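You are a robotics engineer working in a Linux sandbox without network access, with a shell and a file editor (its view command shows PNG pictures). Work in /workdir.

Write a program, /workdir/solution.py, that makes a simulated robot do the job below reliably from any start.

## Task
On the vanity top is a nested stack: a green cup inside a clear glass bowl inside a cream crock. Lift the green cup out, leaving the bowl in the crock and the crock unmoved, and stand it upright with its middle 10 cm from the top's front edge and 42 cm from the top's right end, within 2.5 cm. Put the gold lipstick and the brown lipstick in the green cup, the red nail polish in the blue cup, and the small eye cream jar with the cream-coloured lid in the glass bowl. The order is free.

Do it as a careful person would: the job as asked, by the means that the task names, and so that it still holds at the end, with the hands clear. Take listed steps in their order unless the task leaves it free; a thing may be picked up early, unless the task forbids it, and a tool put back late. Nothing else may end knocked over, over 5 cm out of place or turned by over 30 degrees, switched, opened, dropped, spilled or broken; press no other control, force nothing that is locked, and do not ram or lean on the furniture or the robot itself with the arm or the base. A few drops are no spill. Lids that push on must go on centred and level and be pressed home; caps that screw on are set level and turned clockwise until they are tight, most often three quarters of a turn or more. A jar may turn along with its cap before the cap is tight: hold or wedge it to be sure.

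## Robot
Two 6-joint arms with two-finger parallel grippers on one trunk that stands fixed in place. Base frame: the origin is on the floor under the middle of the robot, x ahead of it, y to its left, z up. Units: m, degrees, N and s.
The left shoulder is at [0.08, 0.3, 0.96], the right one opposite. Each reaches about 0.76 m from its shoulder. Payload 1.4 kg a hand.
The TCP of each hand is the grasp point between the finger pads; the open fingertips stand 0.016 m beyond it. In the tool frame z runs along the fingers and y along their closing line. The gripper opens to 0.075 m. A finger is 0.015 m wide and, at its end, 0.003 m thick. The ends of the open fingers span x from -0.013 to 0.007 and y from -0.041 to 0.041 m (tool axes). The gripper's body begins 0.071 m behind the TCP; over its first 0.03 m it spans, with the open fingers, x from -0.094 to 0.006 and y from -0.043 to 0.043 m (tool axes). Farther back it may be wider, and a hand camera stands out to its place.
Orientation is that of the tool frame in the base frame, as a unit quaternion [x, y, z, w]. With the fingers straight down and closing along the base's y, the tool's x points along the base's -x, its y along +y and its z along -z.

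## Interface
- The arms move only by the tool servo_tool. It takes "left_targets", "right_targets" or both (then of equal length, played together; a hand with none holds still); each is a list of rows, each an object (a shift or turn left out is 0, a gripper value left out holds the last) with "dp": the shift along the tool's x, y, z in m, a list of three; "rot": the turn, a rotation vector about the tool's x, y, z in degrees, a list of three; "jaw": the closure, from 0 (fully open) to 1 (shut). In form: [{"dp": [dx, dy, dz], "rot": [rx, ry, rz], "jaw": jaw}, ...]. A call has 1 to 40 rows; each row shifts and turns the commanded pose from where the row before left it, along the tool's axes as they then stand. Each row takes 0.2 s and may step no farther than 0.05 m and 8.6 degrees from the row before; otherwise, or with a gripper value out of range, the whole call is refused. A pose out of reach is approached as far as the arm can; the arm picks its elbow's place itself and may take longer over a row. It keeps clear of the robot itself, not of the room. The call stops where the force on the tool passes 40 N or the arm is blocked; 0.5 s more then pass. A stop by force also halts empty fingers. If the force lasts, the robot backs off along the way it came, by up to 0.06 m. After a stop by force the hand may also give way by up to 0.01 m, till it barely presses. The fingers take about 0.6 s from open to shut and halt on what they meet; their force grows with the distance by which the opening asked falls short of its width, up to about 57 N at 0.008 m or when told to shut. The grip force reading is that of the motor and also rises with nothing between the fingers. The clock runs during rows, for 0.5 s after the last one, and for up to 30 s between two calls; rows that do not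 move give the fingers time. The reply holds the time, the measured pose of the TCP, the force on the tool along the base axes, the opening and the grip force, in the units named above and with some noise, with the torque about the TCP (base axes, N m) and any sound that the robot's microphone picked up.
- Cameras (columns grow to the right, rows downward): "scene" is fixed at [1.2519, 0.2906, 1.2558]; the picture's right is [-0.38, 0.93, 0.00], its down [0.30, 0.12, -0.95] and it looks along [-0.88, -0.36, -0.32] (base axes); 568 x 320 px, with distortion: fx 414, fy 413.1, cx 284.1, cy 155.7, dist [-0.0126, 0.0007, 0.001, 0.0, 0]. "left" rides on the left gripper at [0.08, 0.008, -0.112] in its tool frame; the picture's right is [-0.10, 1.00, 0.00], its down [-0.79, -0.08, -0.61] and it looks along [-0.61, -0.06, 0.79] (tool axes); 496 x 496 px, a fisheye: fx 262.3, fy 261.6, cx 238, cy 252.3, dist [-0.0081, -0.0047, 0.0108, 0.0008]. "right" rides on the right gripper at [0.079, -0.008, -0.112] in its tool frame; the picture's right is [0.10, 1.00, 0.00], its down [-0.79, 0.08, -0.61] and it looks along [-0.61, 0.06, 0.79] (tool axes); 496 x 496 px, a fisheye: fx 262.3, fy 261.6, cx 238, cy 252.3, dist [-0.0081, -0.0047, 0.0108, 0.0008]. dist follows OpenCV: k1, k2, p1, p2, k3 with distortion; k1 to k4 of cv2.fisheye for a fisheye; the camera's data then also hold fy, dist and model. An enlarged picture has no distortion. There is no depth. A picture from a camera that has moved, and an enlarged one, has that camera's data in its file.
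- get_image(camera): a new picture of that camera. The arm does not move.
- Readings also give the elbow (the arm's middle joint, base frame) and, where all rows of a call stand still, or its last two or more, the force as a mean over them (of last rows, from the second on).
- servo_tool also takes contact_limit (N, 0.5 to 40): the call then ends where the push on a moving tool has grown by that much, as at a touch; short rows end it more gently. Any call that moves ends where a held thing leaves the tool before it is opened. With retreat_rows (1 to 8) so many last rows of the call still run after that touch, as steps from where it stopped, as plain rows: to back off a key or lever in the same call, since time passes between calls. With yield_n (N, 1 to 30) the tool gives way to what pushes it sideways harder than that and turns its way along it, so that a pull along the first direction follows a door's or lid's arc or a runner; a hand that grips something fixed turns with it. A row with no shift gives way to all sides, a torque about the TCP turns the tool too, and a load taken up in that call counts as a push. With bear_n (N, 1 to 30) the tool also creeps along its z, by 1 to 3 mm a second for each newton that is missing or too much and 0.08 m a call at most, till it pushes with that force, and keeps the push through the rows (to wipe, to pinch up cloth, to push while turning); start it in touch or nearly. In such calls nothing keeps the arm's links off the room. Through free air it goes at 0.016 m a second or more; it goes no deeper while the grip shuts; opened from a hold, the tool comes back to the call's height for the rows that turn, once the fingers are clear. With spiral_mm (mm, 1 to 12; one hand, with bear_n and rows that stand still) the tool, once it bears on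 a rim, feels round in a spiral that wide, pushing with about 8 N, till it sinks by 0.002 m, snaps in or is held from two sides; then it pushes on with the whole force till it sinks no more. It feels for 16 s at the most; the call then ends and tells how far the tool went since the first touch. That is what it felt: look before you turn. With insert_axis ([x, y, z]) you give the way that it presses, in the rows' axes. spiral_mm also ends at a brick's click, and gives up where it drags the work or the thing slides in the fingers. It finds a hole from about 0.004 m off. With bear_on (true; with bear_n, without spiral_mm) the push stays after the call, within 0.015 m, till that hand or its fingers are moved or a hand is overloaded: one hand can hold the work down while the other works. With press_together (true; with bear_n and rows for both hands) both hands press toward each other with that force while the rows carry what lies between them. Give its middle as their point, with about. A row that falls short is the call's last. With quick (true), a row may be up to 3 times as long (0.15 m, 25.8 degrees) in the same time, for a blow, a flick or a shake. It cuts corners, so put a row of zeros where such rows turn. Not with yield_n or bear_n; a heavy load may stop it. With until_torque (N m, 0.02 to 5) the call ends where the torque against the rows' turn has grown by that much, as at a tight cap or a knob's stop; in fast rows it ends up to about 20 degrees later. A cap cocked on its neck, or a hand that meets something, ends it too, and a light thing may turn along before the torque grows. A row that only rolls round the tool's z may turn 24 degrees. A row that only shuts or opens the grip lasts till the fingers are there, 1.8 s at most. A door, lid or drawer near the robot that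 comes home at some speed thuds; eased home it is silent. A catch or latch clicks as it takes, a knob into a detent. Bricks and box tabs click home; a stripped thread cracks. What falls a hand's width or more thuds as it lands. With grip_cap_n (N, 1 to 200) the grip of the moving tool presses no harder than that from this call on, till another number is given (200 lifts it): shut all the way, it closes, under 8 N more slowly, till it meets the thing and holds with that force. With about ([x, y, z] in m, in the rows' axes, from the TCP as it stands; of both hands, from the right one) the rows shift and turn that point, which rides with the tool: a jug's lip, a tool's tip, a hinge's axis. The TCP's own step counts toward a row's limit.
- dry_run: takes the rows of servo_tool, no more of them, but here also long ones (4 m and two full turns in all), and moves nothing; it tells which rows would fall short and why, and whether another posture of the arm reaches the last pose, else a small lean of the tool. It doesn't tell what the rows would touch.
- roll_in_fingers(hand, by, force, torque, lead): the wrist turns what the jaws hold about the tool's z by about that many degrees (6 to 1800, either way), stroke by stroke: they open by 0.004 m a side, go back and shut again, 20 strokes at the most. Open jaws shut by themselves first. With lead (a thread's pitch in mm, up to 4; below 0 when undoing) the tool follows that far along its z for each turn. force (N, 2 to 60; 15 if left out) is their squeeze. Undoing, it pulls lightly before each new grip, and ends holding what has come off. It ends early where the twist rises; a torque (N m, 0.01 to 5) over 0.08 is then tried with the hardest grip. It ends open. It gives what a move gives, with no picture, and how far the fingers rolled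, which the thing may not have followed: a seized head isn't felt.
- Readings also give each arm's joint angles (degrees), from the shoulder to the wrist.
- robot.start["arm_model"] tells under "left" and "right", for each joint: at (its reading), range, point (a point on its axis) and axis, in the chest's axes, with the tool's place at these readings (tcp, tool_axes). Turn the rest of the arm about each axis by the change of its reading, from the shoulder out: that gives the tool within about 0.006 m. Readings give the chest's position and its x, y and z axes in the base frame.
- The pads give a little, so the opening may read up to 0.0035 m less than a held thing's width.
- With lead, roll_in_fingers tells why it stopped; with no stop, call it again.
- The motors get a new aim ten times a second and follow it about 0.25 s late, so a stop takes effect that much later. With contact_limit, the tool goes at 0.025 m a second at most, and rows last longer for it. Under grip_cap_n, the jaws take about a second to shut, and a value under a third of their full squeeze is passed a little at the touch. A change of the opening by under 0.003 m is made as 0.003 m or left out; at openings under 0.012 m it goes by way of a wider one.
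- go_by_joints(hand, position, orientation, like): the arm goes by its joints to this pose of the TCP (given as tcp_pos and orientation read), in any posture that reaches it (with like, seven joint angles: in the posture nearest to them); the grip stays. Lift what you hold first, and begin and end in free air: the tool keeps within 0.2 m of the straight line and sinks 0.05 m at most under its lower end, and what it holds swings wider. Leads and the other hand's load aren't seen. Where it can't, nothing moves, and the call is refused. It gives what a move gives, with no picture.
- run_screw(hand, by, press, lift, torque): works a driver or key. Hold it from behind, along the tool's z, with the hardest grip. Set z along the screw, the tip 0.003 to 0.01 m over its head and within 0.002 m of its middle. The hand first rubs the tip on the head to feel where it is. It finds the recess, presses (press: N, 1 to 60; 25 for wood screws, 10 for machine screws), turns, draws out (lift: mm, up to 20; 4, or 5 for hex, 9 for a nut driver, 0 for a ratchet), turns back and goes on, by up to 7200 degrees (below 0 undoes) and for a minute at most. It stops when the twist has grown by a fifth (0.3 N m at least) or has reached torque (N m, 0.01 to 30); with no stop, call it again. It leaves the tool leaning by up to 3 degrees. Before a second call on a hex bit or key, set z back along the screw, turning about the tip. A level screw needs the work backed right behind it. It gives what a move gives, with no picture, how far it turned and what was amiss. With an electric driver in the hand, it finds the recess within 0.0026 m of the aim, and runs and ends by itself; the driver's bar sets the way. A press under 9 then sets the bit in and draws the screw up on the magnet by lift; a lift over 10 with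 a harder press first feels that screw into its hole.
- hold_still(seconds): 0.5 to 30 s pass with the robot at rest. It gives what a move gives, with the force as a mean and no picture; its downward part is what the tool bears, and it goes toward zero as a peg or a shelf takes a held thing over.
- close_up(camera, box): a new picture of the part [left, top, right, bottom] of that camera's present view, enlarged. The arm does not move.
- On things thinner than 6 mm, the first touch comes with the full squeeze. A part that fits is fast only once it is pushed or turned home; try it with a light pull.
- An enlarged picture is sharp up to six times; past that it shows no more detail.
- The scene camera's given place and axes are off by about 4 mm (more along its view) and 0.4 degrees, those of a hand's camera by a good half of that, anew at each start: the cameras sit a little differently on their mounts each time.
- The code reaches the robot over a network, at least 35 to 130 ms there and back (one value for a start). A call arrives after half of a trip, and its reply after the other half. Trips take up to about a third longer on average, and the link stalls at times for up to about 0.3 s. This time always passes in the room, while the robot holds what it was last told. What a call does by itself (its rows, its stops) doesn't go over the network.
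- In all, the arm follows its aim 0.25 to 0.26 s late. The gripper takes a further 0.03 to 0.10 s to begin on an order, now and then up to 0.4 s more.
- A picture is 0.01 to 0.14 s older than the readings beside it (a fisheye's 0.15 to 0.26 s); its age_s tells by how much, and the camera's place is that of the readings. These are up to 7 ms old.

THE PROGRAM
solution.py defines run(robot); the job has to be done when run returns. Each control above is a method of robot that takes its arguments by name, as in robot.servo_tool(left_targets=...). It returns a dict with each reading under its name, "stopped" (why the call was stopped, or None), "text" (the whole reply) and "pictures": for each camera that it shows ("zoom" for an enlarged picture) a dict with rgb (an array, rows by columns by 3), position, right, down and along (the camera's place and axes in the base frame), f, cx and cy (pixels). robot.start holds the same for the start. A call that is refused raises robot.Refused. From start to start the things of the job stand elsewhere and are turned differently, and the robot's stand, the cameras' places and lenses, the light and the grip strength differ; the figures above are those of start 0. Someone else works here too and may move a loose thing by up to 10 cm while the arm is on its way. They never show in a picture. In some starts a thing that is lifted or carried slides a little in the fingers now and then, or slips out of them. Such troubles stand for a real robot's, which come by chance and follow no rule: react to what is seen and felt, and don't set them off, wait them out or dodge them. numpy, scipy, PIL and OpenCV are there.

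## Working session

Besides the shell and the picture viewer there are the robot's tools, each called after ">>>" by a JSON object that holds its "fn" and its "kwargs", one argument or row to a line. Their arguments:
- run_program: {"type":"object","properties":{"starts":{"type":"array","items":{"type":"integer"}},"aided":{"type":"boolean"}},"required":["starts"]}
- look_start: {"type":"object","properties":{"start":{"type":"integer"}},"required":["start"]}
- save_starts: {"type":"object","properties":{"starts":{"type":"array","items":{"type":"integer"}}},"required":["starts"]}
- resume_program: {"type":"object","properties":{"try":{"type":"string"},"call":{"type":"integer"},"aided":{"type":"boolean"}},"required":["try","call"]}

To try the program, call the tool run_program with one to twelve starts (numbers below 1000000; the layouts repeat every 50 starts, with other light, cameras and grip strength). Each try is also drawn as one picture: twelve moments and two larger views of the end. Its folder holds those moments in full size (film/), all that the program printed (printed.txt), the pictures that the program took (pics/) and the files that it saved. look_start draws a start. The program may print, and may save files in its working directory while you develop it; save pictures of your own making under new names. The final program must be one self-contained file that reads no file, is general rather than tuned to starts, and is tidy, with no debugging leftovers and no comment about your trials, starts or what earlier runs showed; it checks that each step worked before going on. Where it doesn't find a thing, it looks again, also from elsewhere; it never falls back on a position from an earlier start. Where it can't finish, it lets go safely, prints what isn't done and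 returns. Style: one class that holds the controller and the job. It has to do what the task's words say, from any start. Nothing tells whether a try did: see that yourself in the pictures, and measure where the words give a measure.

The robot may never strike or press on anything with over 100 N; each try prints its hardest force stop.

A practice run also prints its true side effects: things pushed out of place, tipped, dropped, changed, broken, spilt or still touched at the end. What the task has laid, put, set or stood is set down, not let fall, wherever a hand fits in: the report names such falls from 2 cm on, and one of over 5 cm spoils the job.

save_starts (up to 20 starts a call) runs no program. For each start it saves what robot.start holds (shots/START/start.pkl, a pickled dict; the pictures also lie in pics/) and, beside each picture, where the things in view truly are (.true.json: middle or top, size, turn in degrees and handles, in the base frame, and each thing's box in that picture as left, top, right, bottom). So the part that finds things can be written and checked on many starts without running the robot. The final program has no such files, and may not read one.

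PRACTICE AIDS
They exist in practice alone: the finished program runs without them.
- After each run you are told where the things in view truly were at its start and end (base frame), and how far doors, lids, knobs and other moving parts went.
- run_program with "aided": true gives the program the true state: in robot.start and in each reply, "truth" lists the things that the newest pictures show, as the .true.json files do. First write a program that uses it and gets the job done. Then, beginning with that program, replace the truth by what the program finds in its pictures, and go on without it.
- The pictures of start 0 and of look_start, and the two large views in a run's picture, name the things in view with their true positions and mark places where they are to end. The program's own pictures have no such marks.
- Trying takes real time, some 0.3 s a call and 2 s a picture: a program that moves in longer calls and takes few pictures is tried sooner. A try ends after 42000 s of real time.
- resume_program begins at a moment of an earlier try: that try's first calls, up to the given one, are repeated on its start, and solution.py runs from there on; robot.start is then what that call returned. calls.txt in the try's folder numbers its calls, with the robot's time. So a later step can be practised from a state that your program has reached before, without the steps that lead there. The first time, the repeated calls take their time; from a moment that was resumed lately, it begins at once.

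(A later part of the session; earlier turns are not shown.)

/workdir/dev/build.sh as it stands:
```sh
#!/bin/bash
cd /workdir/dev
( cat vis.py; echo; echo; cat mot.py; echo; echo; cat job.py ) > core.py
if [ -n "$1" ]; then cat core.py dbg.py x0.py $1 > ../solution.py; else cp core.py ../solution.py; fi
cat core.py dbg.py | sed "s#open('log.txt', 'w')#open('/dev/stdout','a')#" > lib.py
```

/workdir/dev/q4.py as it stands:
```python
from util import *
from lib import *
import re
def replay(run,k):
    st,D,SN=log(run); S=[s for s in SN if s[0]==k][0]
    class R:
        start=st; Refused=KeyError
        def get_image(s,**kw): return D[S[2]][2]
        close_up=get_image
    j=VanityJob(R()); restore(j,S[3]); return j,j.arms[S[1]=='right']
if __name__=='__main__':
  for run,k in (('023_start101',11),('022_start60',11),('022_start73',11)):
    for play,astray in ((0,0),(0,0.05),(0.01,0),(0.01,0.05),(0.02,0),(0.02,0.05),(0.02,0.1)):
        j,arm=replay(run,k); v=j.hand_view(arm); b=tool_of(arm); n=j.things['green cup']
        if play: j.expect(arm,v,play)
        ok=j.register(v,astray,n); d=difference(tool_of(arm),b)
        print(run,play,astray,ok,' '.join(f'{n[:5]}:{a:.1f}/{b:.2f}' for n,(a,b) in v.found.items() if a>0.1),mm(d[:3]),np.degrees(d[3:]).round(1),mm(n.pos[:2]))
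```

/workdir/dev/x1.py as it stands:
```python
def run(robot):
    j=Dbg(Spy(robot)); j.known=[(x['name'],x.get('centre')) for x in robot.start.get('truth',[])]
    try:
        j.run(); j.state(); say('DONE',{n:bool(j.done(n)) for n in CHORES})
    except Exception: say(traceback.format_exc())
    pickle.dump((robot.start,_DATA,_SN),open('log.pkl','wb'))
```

>>> {"fn": "resume_program", "kwargs": {
  "try": "025_start118",
  "call": 48
}}

```text
start 118: the program ran to its end; ended at 139 s after 3 calls; force stops 0; side effects: none; picture: runs/027_start118/film.png
truly, at the start (base frame, m): tumbler middle [0.707, -0.028, 0.92], turned -135.0 degrees; right vanity top top [0.714, 0.007, 0.86], turned -135.0 degrees; eye cream jar middle [0.594, 0.057, 0.878], turned -135.0 degrees; glass blending bowl middle [0.707, -0.028, 0.892], turned -135.0 degrees; lipstick middle [0.636, 0.127, 0.893], turned -135.0 degrees; nail polish bottle middle [0.46, -0.049, 0.878], turned -135.0 degrees; rinse cup middle [0.567, -0.127, 0.908], turned -129.0 degrees; lipstick middle [0.516, 0.007, 0.893], turned -135.0 degrees; nail polish cap middle [0.46, -0.05, 0.913], turned -135.0 degrees; lipstick cap middle [0.636, 0.127, 0.91], turned -135.0 degrees; eye cream jar lid middle [0.594, 0.057, 0.893], turned -135.0 degrees; lipstick cap middle [0.516, 0.007, 0.91], turned -135.0 degrees; right vanity drawer middle [0.638, -0.034, 0.705], slid to 0.0 (shut 0.0, open 0.328); salt crock middle [0.707, -0.028, 0.898], turned -135.0 degrees; right tip-out tray middle [0.805, 0.348, 0.717], turned to -0.0 degrees (shut 0.0, open 40.0)
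truly, at the end (base frame, m): tumbler middle [0.705, -0.027, 0.926], turned -134.0 degrees; right vanity top top [0.714, 0.007, 0.86], turned -135.0 degrees; eye cream jar middle [0.594, 0.057, 0.878], turned -135.0 degrees; glass blending bowl middle [0.707, -0.028, 0.892], turned -135.0 degrees; lipstick middle [0.636, 0.127, 0.893], turned -135.0 degrees; nail polish bottle middle [0.565, -0.133, 0.882], turned -177.0 degrees; rinse cup middle [0.562, -0.127, 0.908], turned -130.0 degrees; lipstick middle [0.516, 0.007, 0.893], turned -135.0 degrees; salt crock middle [0.707, -0.028, 0.898], turned -135.0 degrees; eye cream jar lid middle [0.594, 0.057, 0.893], turned -135.0 degrees; lipstick cap middle [0.636, 0.127, 0.91], turned -135.0 degrees; nail polish cap middle [0.565, -0.133, 0.917], turned -177.0 degrees; lipstick cap middle [0.516, 0.007, 0.91], turned -135.0 degrees; detangler spray middle [0.891, -0.187, 0.974], turned -110.0 degrees; deodorant bottle middle [0.913, -0.131, 0.922], turned 155.0 degrees; curl mist spray button middle [0.953, -0.091, 1.055], slid to -0.0 (shut 0.0, open 0.006)
truly, parts that move: right vanity drawer slides from 0 (shut) to 328 (open) mm: 0 at the start, 0 to 0 on the way, 0 at the end; right tip-out tray turns from 0 (shut) to 40 (open) degrees: -0 at the start, -0 to -0 on the way, -0 at the end; room spray button slides from 0 (shut) to 3 (open) mm: -0 at the start, -0 to -0 on the way, -0 at the end; detangler spray button slides from 0 (shut) to 6 (open) mm: -0 at the start, -0 to -0 on the way, -0 at the end; curl mist spray button slides from 0 (shut) to 6 (open) mm: -0 at the start, -0 to -0 on the way, -0 at the end
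servo_tool 0.0692 21.9 0.075 0.1 None
servo_tool 0.0692 21.4 0.075 0.1 None
servo_tool 0.0532 0.1 0.075 0.0 stopped in row 5 (left hand): the held thing left the tool; the commanded pose is now the measured one
```

```bash
cd /workdir/dev; ls; cat final.sh; cat mkrep.py; wc -l vis.py mot.py job.py
```

```text
D.pkl
b1.py
b2.py
b3.py
base.py
build.sh
c1.py
c2.py
cams_011_start0.pkl
cams_012_start0.pkl
cams_012_start1.pkl
cols.py
core.py
d1.py
dbg.py
e1.py
e2.py
e3.py
e4.py
ed.py
f1.py
f2.py
f3.py
final.py
final.sh
fz.py
g1.py
g2.py
job.py
job_v019.py
job_v022.py
job_v023.py
k1.py
k2.py
k3.py
kin.py
l1.py
l2.py
l3.py
lib.py
mkrep.py
mont.py
mot.py
mot_v022.py
mot_v023.py
p1.py
q1.py
q10.py
q11.py
q12.py
q2.py
q3.py
q4.py
q5.py
q6.npy
q6.py
q7.pkl
q7.py
q8.py
q9.py
r1.py
r2.py
reach.py
s1.py
sm.py
sn009.pkl
t1.py
t2.py
t3.py
t4.py
t5.py
t6.py
tr.py
util.py
vis.py
vis_v022.py
vis_v023.py
vt.py
vv.py
x0.py
x1.py
x2.py
x3.py
x4.py
z1.py
z2.py
#!/bin/bash
cd /workdir/dev; ./build.sh x1.py
( grep -v '#dbg$' core.py; printf '\n\ndef run(robot):\n    VanityJob(robot).run()\n' ) > ../solution.py
cp ../solution.py final.py
from q4 import *
import sys
run,a,b,cap=sys.argv[1],int(sys.argv[2]),int(sys.argv[3]),float(sys.argv[4])
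st,D,SN=log(run)
calls=[(k,{**kw,**({'grip_cap_n':cap} if 'grip_cap_n' in kw else {})}) for k,kw,r in D[a:b]]
import json
open('/workdir/solution.py','w').write('import json\nCALLS=json.loads(%r)\n'%json.dumps(calls,default=float)+'''
def run(robot):
    for k,kw in CALLS:
        r=getattr(robot,k)(**kw)
        print(k,r.get('left_width'),r.get('left_grasp_force'),r.get('right_width'),r.get('right_grasp_force'),r.get('stopped'))
''')
print([(k,list(kw)) for k,kw in calls])
  587 vis.py
  250 mot.py
  748 job.py
 1585 total
```

```bash
cd /workdir/dev; python mkrep.py 025_start118 48 51 50; cat /workdir/solution.py | tail -6
```

```text
[('servo_tool', ['left_targets', 'grip_cap_n']), ('servo_tool', ['left_targets']), ('servo_tool', ['left_targets'])]
CALLS=json.loads('[["servo_tool", {"left_targets": [{"dp": [0.0, 2.7755575615628914e-17, 0.0], "rot": [6.279702297963409e-16, 8.944163212948563e-16, -6.128683939962353e-16], "jaw": 1.0}, {"dp": [0.0, 2.7755575615628914e-17, 0.0], "rot": [6.279702297963409e-16, 8.944163212948563e-16, -6.128683939962353e-16]}, {"dp": [0.0, 2.7755575615628914e-17, 0.0], "rot": [6.279702297963409e-16, 8.944163212948563e-16, -6.128683939962353e-16]}, {"dp": [0.0, 2.7755575615628914e-17, 0.0], "rot": [6.279702297963409e-16, 8.944163212948563e-16, -6.128683939962353e-16]}, {"dp": [0.0, 2.7755575615628914e-17, 0.0], "rot": [6.279702297963409e-16, 8.944163212948563e-16, -6.128683939962353e-16]}, {"dp": [0.0, 2.7755575615628914e-17, 0.0], "rot": [6.279702297963409e-16, 8.944163212948563e-16, -6.128683939962353e-16]}, {"dp": [0.0, 2.7755575615628914e-17, 0.0], "rot": [6.279702297963409e-16, 8.944163212948563e-16, -6.128683939962353e-16]}], "grip_cap_n": 50.0}], ["servo_tool", {"left_targets": [{"dp": [-0.021514135158553715, -0.003254428680553728, -0.008301134974402491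], "rot": [-0.01594415374939075, -2.434195775627433, 0.008468690200252406]}, {"dp": [-0.006007939120185046, 0.0002957780478343164, -0.002845405156547298], "rot": [-0.09181472085239606, -0.8454222946128501, -0.04958117371232976]}, {"dp": [-0.0059530052006984135, 0.0003255612694536003, -0.002924981853315467], "rot": [-0.09268384683657108, -0.8449475989043043, -0.05224220618642322]}, {"dp": [-0.006161152648983759, -1.706402861650913e-05, -0.0021594745398839654], "rot": [-0.003769155277592441, -0.8257702475039018, 0.005276929180348712]}, {"dp": [-0.006159588392387949, -7.231491921388944e-07, -0.0021618761464847758], "rot": [-0.005434158155623159, -0.8255949131888404, 0.00393219674738898]}, {"dp": [-0.006157635945625017, 1.565576668338675e-05, -0.002164150117078212], "rot": [-0.007104837138303413, -0.8253835343873741, 0.002591066350053686]}, {"dp": [2.220446049250313e-16, 2.7755575615628914e-17, -5.551115123125783e-17], "rot": [-1.2461930114224023e-15, 2.282055648449878e-16, -3.958286524067587e-16]}, {"dp": [2.220446049250313e-16, 2.7755575615628914e-17, -5.551115123125783e-17], "rot": [-1.2461930114224023e-15, 2.282055648449878e-16, -3.958286524067587e-16]}]}], ["servo_tool", {"left_targets": [{"dp": [-0.006045859012534072, 0.002128995014508195, -0.0008134575184881032], "rot": [-0.06526777360806015, -0.8174802930831916, -0.14643423328478]}, {"dp": [-0.007173243799769136, 0.0002600296364196619, -0.00142565370073916], "rot": [-0.03384119695143611, -0.9193007777562082, -0.08115135039940534]}, {"dp": [-0.0071847219244967064, 0.0002639118967060483, -0.0013975176852626392], "rot": [-0.034726091821986056, -0.9184374476567713, -0.08192081129948747]}, {"dp": [-0.007195891875086069, 0.000267733026801803, -0.0013693149726519138], "rot": [-0.03560645333411735, -0.917567562806452, -0.08268523246604384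]}, {"dp": [-0.007206754733910303, 0.0002714926318639066, -0.00134104884543218], "rot": [-0.036482315394004254, -0.91669130934912, -0.08344467723822115]}, {"dp": [-0.007217311638475943, 0.0002751903376730924, -0.0013127225610663484], "rot": [-0.03735371375293999, -0.9158088741343643, -0.08419921074108017]}, {"dp": [-0.007227563780390467, 0.000278825790382492, -0.0012843393510411083], "rot": [-0.03822068598398337, -0.9149204446611666, -0.08494889986282549]}, {"dp": [-0.006346741892873986, -0.004277173927257405, -0.001990133600894173], "rot": [0.3389304162271733, -0.8311495315462175, 0.03947772059510871]}, {"dp": [-0.00651391624927955, -4.132426867040073e-05, -0.0014379916989335495], "rot": [-0.0004703755439922298, -0.8379558402130296, -0.0007687531648201128]}, {"dp": [-0.00652012427562676, -2.8740380672909183e-05, -0.0014181587715321742], "rot": [-0.0022276007866793486, -0.8371703674807132, -0.0017658498801693449]}, {"dp": [0.0, 2.7755575615628914e-17, 0.0], "rot": [8.847498760795718e-16, -8.056481844321169e-18, 9.301428566898065e-17]}, {"dp": [0.0, 2.7755575615628914e-17, 0.0], "rot": [8.847498760795718e-16, -8.056481844321169e-18, 9.301428566898065e-17]}]}]]')

def run(robot):
    for k,kw in CALLS:
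        r=getattr(robot,k)(**kw)
        print(k,r.get('left_width'),r.get('left_grasp_force'),r.get('right_width'),r.get('right_grasp_force'),r.get('stopped'))
```

>>> {"fn": "resume_program", "kwargs": {
  "try": "025_start118",
  "call": 48
}}

```text
start 118: the program ran to its end; ended at 140 s after 3 calls; force stops 0; side effects: spa cup is still touched; picture: runs/028_start118/film.png
truly, at the start (base frame, m): tumbler middle [0.707, -0.028, 0.92], turned -135.0 degrees; right vanity top top [0.714, 0.007, 0.86], turned -135.0 degrees; eye cream jar middle [0.594, 0.057, 0.878], turned -135.0 degrees; glass blending bowl middle [0.707, -0.028, 0.892], turned -135.0 degrees; lipstick middle [0.636, 0.127, 0.893], turned -135.0 degrees; nail polish bottle middle [0.46, -0.049, 0.878], turned -135.0 degrees; rinse cup middle [0.567, -0.127, 0.908], turned -129.0 degrees; lipstick middle [0.516, 0.007, 0.893], turned -135.0 degrees; nail polish cap middle [0.46, -0.05, 0.913], turned -135.0 degrees; lipstick cap middle [0.636, 0.127, 0.91], turned -135.0 degrees; eye cream jar lid middle [0.594, 0.057, 0.893], turned -135.0 degrees; lipstick cap middle [0.516, 0.007, 0.91], turned -135.0 degrees; right vanity drawer middle [0.638, -0.034, 0.705], slid to 0.0 (shut 0.0, open 0.328); salt crock middle [0.707, -0.028, 0.898], turned -135.0 degrees; right tip-out tray middle [0.805, 0.348, 0.717], turned to -0.0 degrees (shut 0.0, open 40.0)
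truly, at the end (base frame, m): tumbler middle [0.713, -0.028, 0.997], turned -135.0 degrees; right vanity top top [0.714, 0.007, 0.86], turned -135.0 degrees; eye cream jar middle [0.594, 0.057, 0.878], turned -135.0 degrees; glass blending bowl middle [0.707, -0.028, 0.892], turned -135.0 degrees; lipstick middle [0.636, 0.127, 0.893], turned -135.0 degrees; rinse cup middle [0.562, -0.127, 0.908], turned -130.0 degrees; lipstick middle [0.516, 0.007, 0.893], turned -135.0 degrees; salt crock middle [0.707, -0.028, 0.898], turned -135.0 degrees; eye cream jar lid middle [0.594, 0.057, 0.893], turned -135.0 degrees; lipstick cap middle [0.636, 0.127, 0.91], turned -135.0 degrees; lipstick cap middle [0.516, 0.007, 0.91], turned -135.0 degrees; detangler spray middle [0.891, -0.187, 0.974], turned -110.0 degrees; curl mist spray button middle [0.953, -0.091, 1.055], slid to -0.0 (shut 0.0, open 0.006); detangler spray button middle [0.891, -0.187, 1.108], slid to -0.0 (shut 0.0, open 0.006); deodorant bottle middle [0.913, -0.131, 0.922], turned 155.0 degrees; curl mist spray middle [0.953, -0.091, 0.947], turned -155.0 degrees
truly, parts that move: right vanity drawer slides from 0 (shut) to 328 (open) mm: 0 at the start, 0 to 0 on the way, 0 at the end; right tip-out tray turns from 0 (shut) to 40 (open) degrees: -0 at the start, -0 to -0 on the way, -0 at the end; curl mist spray button slides from 0 (shut) to 6 (open) mm: -0 at the start, -0 to -0 on the way, -0 at the end; detangler spray button slides from 0 (shut) to 6 (open) mm: -0 at the start, -0 to -0 on the way, -0 at the end
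servo_tool 0.069 54.2 0.075 0.1 None
servo_tool 0.069 54.1 0.075 0.1 None
servo_tool 0.0688 53.9 0.075 0.1 None
```

```bash
cd /workdir; ls runs | tail -8; cat runs/027_start118/printed.txt; cat runs/028_start118/printed.txt; grep -n "GRIP_FORCE\|grip_cap" dev/*.py | grep -v "_v0\|^dev/core\|^dev/final\|^dev/mkrep" | head -20
```

```text
026_start131
026_start133
026_start136
026_start137
026_start138
026_start139
027_start118
028_start118
servo_tool 0.0692 21.9 0.075 0.1 None
servo_tool 0.0692 21.4 0.075 0.1 None
servo_tool 0.0532 0.1 0.075 0.0 stopped in row 5 (left hand): the held thing left the tool; the commanded pose is now the measured one
servo_tool 0.069 54.2 0.075 0.1 None
servo_tool 0.069 54.1 0.075 0.1 None
servo_tool 0.0688 53.9 0.075 0.1 None
dev/job.py:10:GRIP_FORCE = 25
dev/job.py:133:        self.send(arm, [arm.sent] * (7 if opening == 0 else 3), jaw=1 - opening / WIDE, grip_cap_n=GRIP_FORCE)
dev/lib.py:851:GRIP_FORCE = 25
dev/lib.py:974:        self.send(arm, [arm.sent] * (7 if opening == 0 else 3), jaw=1 - opening / WIDE, grip_cap_n=GRIP_FORCE)
dev/q10.py:7:            j=max(j for j in range(i) if D[j][1].get('grip_cap_n') and h+'_targets' in D[j][1])
dev/x3.py:6:        if s.drop is not None and 'grip_cap_n' not in kw:
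dev/x4.py:7:        if s.drop is not None and 'grip_cap_n' not in kw:
```

```bash
cd /workdir/dev; ./final.sh; sed -n 1,140p /workdir/solution.py
```

```text
"""Clear up the vanity top: unstack the green cup and put the cosmetics into their vessels.

Things are solids of revolution whose outlines are fitted to the edges in the pictures. One joint Gaussian belief holds
their poses, the cameras' poses and the errors of the arms, so that each picture also corrects the arm that took it.
Grasps and releases are planned against that map, and each step is checked by eye and by the fingers' opening.
"""
import itertools
from types import SimpleNamespace as Record

import cv2
import numpy as np
from scipy.spatial.transform import Rotation

UP = np.array([0.0, 0.0, 1.0])
TOP_Z = 0.86
NOSE = 0.022
# sections of a finger in the tool frame: z, x of its slanted back, thickness; its straight face is at FINGER_FACE
FINGER = np.array([(-0.06, -0.075, 0.024), (-0.02, -0.0316, 0.0103), (-0.004, -0.0206, 0.0056),
                   (0.0152, -0.0074, 0.0028)])
FINGER_FACE = 0.006

# hue (degrees), its tolerance and the least saturation, in log chroma against the top's white
PAINTS = {
    "green": (-126, 24, 0.22),
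    "blue": (135, 22, 0.25),
    "gold": (-73, 15, 0.33),
    "brown": (-34, 16, 0.18),
    "red": (-4, 14, 0.27),
    "red in blue light": (22, 32, 0.4),
}
# convex parts of each thing, as (height, radius) profiles with their paint
CUP = [(0.0, 0.0262), (0.002, 0.0275), (0.04, 0.0319), (0.095, 0.036)]
STICK = [(0.026, 0.0103), (0.073, 0.0103)]
CROCK = [(0.0, 0.058), (0.004, 0.0615), (0.068, 0.0622), (0.075, 0.0637)]
BOWL_FLOOR = 0.012
SHAPES = {
    "stack": [(CROCK, None), ([(h + BOWL_FLOOR, r) for h, r in CUP], "green")],
    "green cup": [(CUP, "green")],
    "blue cup": [(CUP, "blue")],
    "crock": [(CROCK, None)],
    "nail polish": [([(0.0, 0.0118), (0.003, 0.0128), (0.028, 0.0142), (0.035, 0.009)], "red"),
                    ([(0.036, 0.0083), (0.070, 0.0066)], None)],
    "gold lipstick": [([(0.0, 0.0098), (0.006, 0.0099)], None), ([(0.0068, 0.0099)] + STICK, "gold")],
    "brown lipstick": [([(0.0, 0.0098)] + STICK, "brown")],
    "jar": [([(0.0, 0.016), (0.002, 0.018), (0.024, 0.018)], None),
            ([(0.026, 0.019), (0.039, 0.019), (0.040, 0.018)], None)],
}
# the floor is where a thing comes to rest, which in the green cup and in the crock's glass bowl is on salt grains
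VESSELS = {"green cup": Record(wall=0.003, floor=0.027), "blue cup": Record(wall=0.003, floor=0.004),
           "crock": Record(wall=0.006, floor=0.020), "stack": Record(wall=0.006, floor=0.020)}
ON_SALT = [0.005, 0.005, 0.005, 0.08, 0.08, 1e-4]
# what shows of a thing through a vessel's mouth: a round patch of paint, this high over the thing's foot
PATCHES = {"nail polish": Record(paint="red in blue light", radius=0.002, height=0.03),
           "gold lipstick": Record(paint="gold", radius=0.005, height=0.068),
           "brown lipstick": Record(paint="brown", radius=0.005, height=0.068),
           "jar": Record(paint="bright", radius=0.013, height=0.04)}


def unit(v):
    return v / np.maximum(np.linalg.norm(v, axis=-1, keepdims=True), 1e-12)


def turn(rotvec):
    return cv2.Rodrigues(np.asarray(rotvec, float))[0]


def rotvec_of(rot):
    return Rotation.from_matrix(rot).as_rotvec()


def ramp(x, low, high):
    return np.clip((x - low) / (high - low), 0.0, 1.0)


def make_thing(name, foot, rot=None):
    parts = [Record(h=np.array(p)[:, 0], r=np.array(p)[:, 1], paint=paint) for p, paint in SHAPES[name]]
    return Record(name=name, parts=parts, pos=np.array(foot, float), rot=np.eye(3) if rot is None else rot,
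                  height=parts[-1].h[-1], radius=max(p.r.max() for p in parts), trace=trace_solid,
                  within=None, inverted=False, lost=False, sought=0, alarms=0)


def changed(record, **fields):
    return Record(**{**vars(record), **fields})


def lies(thing):
    return bool(thing.rot[2, 2] < 0.6)


def middle_of(thing):
    return thing.pos + thing.rot[:, 2] * thing.height / 2


def at_rest(thing):
    """The thing as it settles on the top: upright, or flat on its side."""
    axis = unit(thing.rot[:, 2] * [1, 1, 0]) if lies(thing) else UP
    return changed(thing, pos=np.r_[thing.pos[:2], TOP_Z + thing.radius * lies(thing)], rot=pointing(axis), lost=False)


def other_end_down(thing):
    """The same thing in the same place, described from its other end."""
    parts = [changed(part, h=thing.height - part.h[::-1], r=part.r[::-1]) for part in thing.parts[::-1]]
    return changed(thing, parts=parts, inverted=not thing.inverted,
                   pos=thing.pos + thing.height * thing.rot[:, 2], rot=thing.rot * [1, -1, -1])


def make_view(picture, camera=None):
    if camera is None:
        axes = np.array([picture["right"], picture["down"], picture["along"]], float).T
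        camera = Record(name="camera", pos=np.array(picture["position"], float),
                        rot=Rotation.from_matrix(axes).as_matrix())
    rgb = cv2.GaussianBlur(picture["rgb"].astype(np.float32), (0, 0), 0.7)
    view = Record(camera=camera, rgb=rgb, focal=np.array([picture["f"], picture.get("fy", picture["f"])]),
                  centre=np.array([picture["cx"], picture["cy"]]), dist=picture.get("dist"),
                  fisheye=picture.get("model") == "fisheye", clear=np.ones(rgb.shape[:2], np.uint8))
    if view.fisheye:
        lit = cv2.blur(rgb.max(axis=2), (5, 5)) > 6
        rows, cols = np.indices(lit.shape)
        radius = np.hypot(cols - view.centre[0], rows - view.centre[1])
        view.clear[(radius > 250) & (cv2.erode(lit.astype(np.uint8), np.ones((13, 13))) == 0)] = 0
    return view


def project(view, points):
    d = (points - view.camera.pos) @ view.camera.rot
    xy, z = d[..., :2], d[..., 2:]
    if view.fisheye:
        r = np.maximum(np.linalg.norm(xy, axis=-1, keepdims=True), 1e-9)
        a = np.minimum(np.arctan2(r, z), 1.5)
        k, s = view.dist, a * a
        xy = xy / r * a * (1 + s * (k[0] + s * (k[1] + s * (k[2] + s * k[3]))))
    else:
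        xy = np.clip(xy / np.maximum(z, 1e-3), -2.0, 2.0)
        if view.dist is not None:
            k, s = view.dist, (xy * xy).sum(axis=-1, keepdims=True)
            tangential = np.array([k[3], k[2]])
            xy = xy * (1 + s * (k[0] + s * k[1]) + 2 * (xy @ tangential)[..., None]) + s * tangential
    return xy * view.focal + view.centre
```

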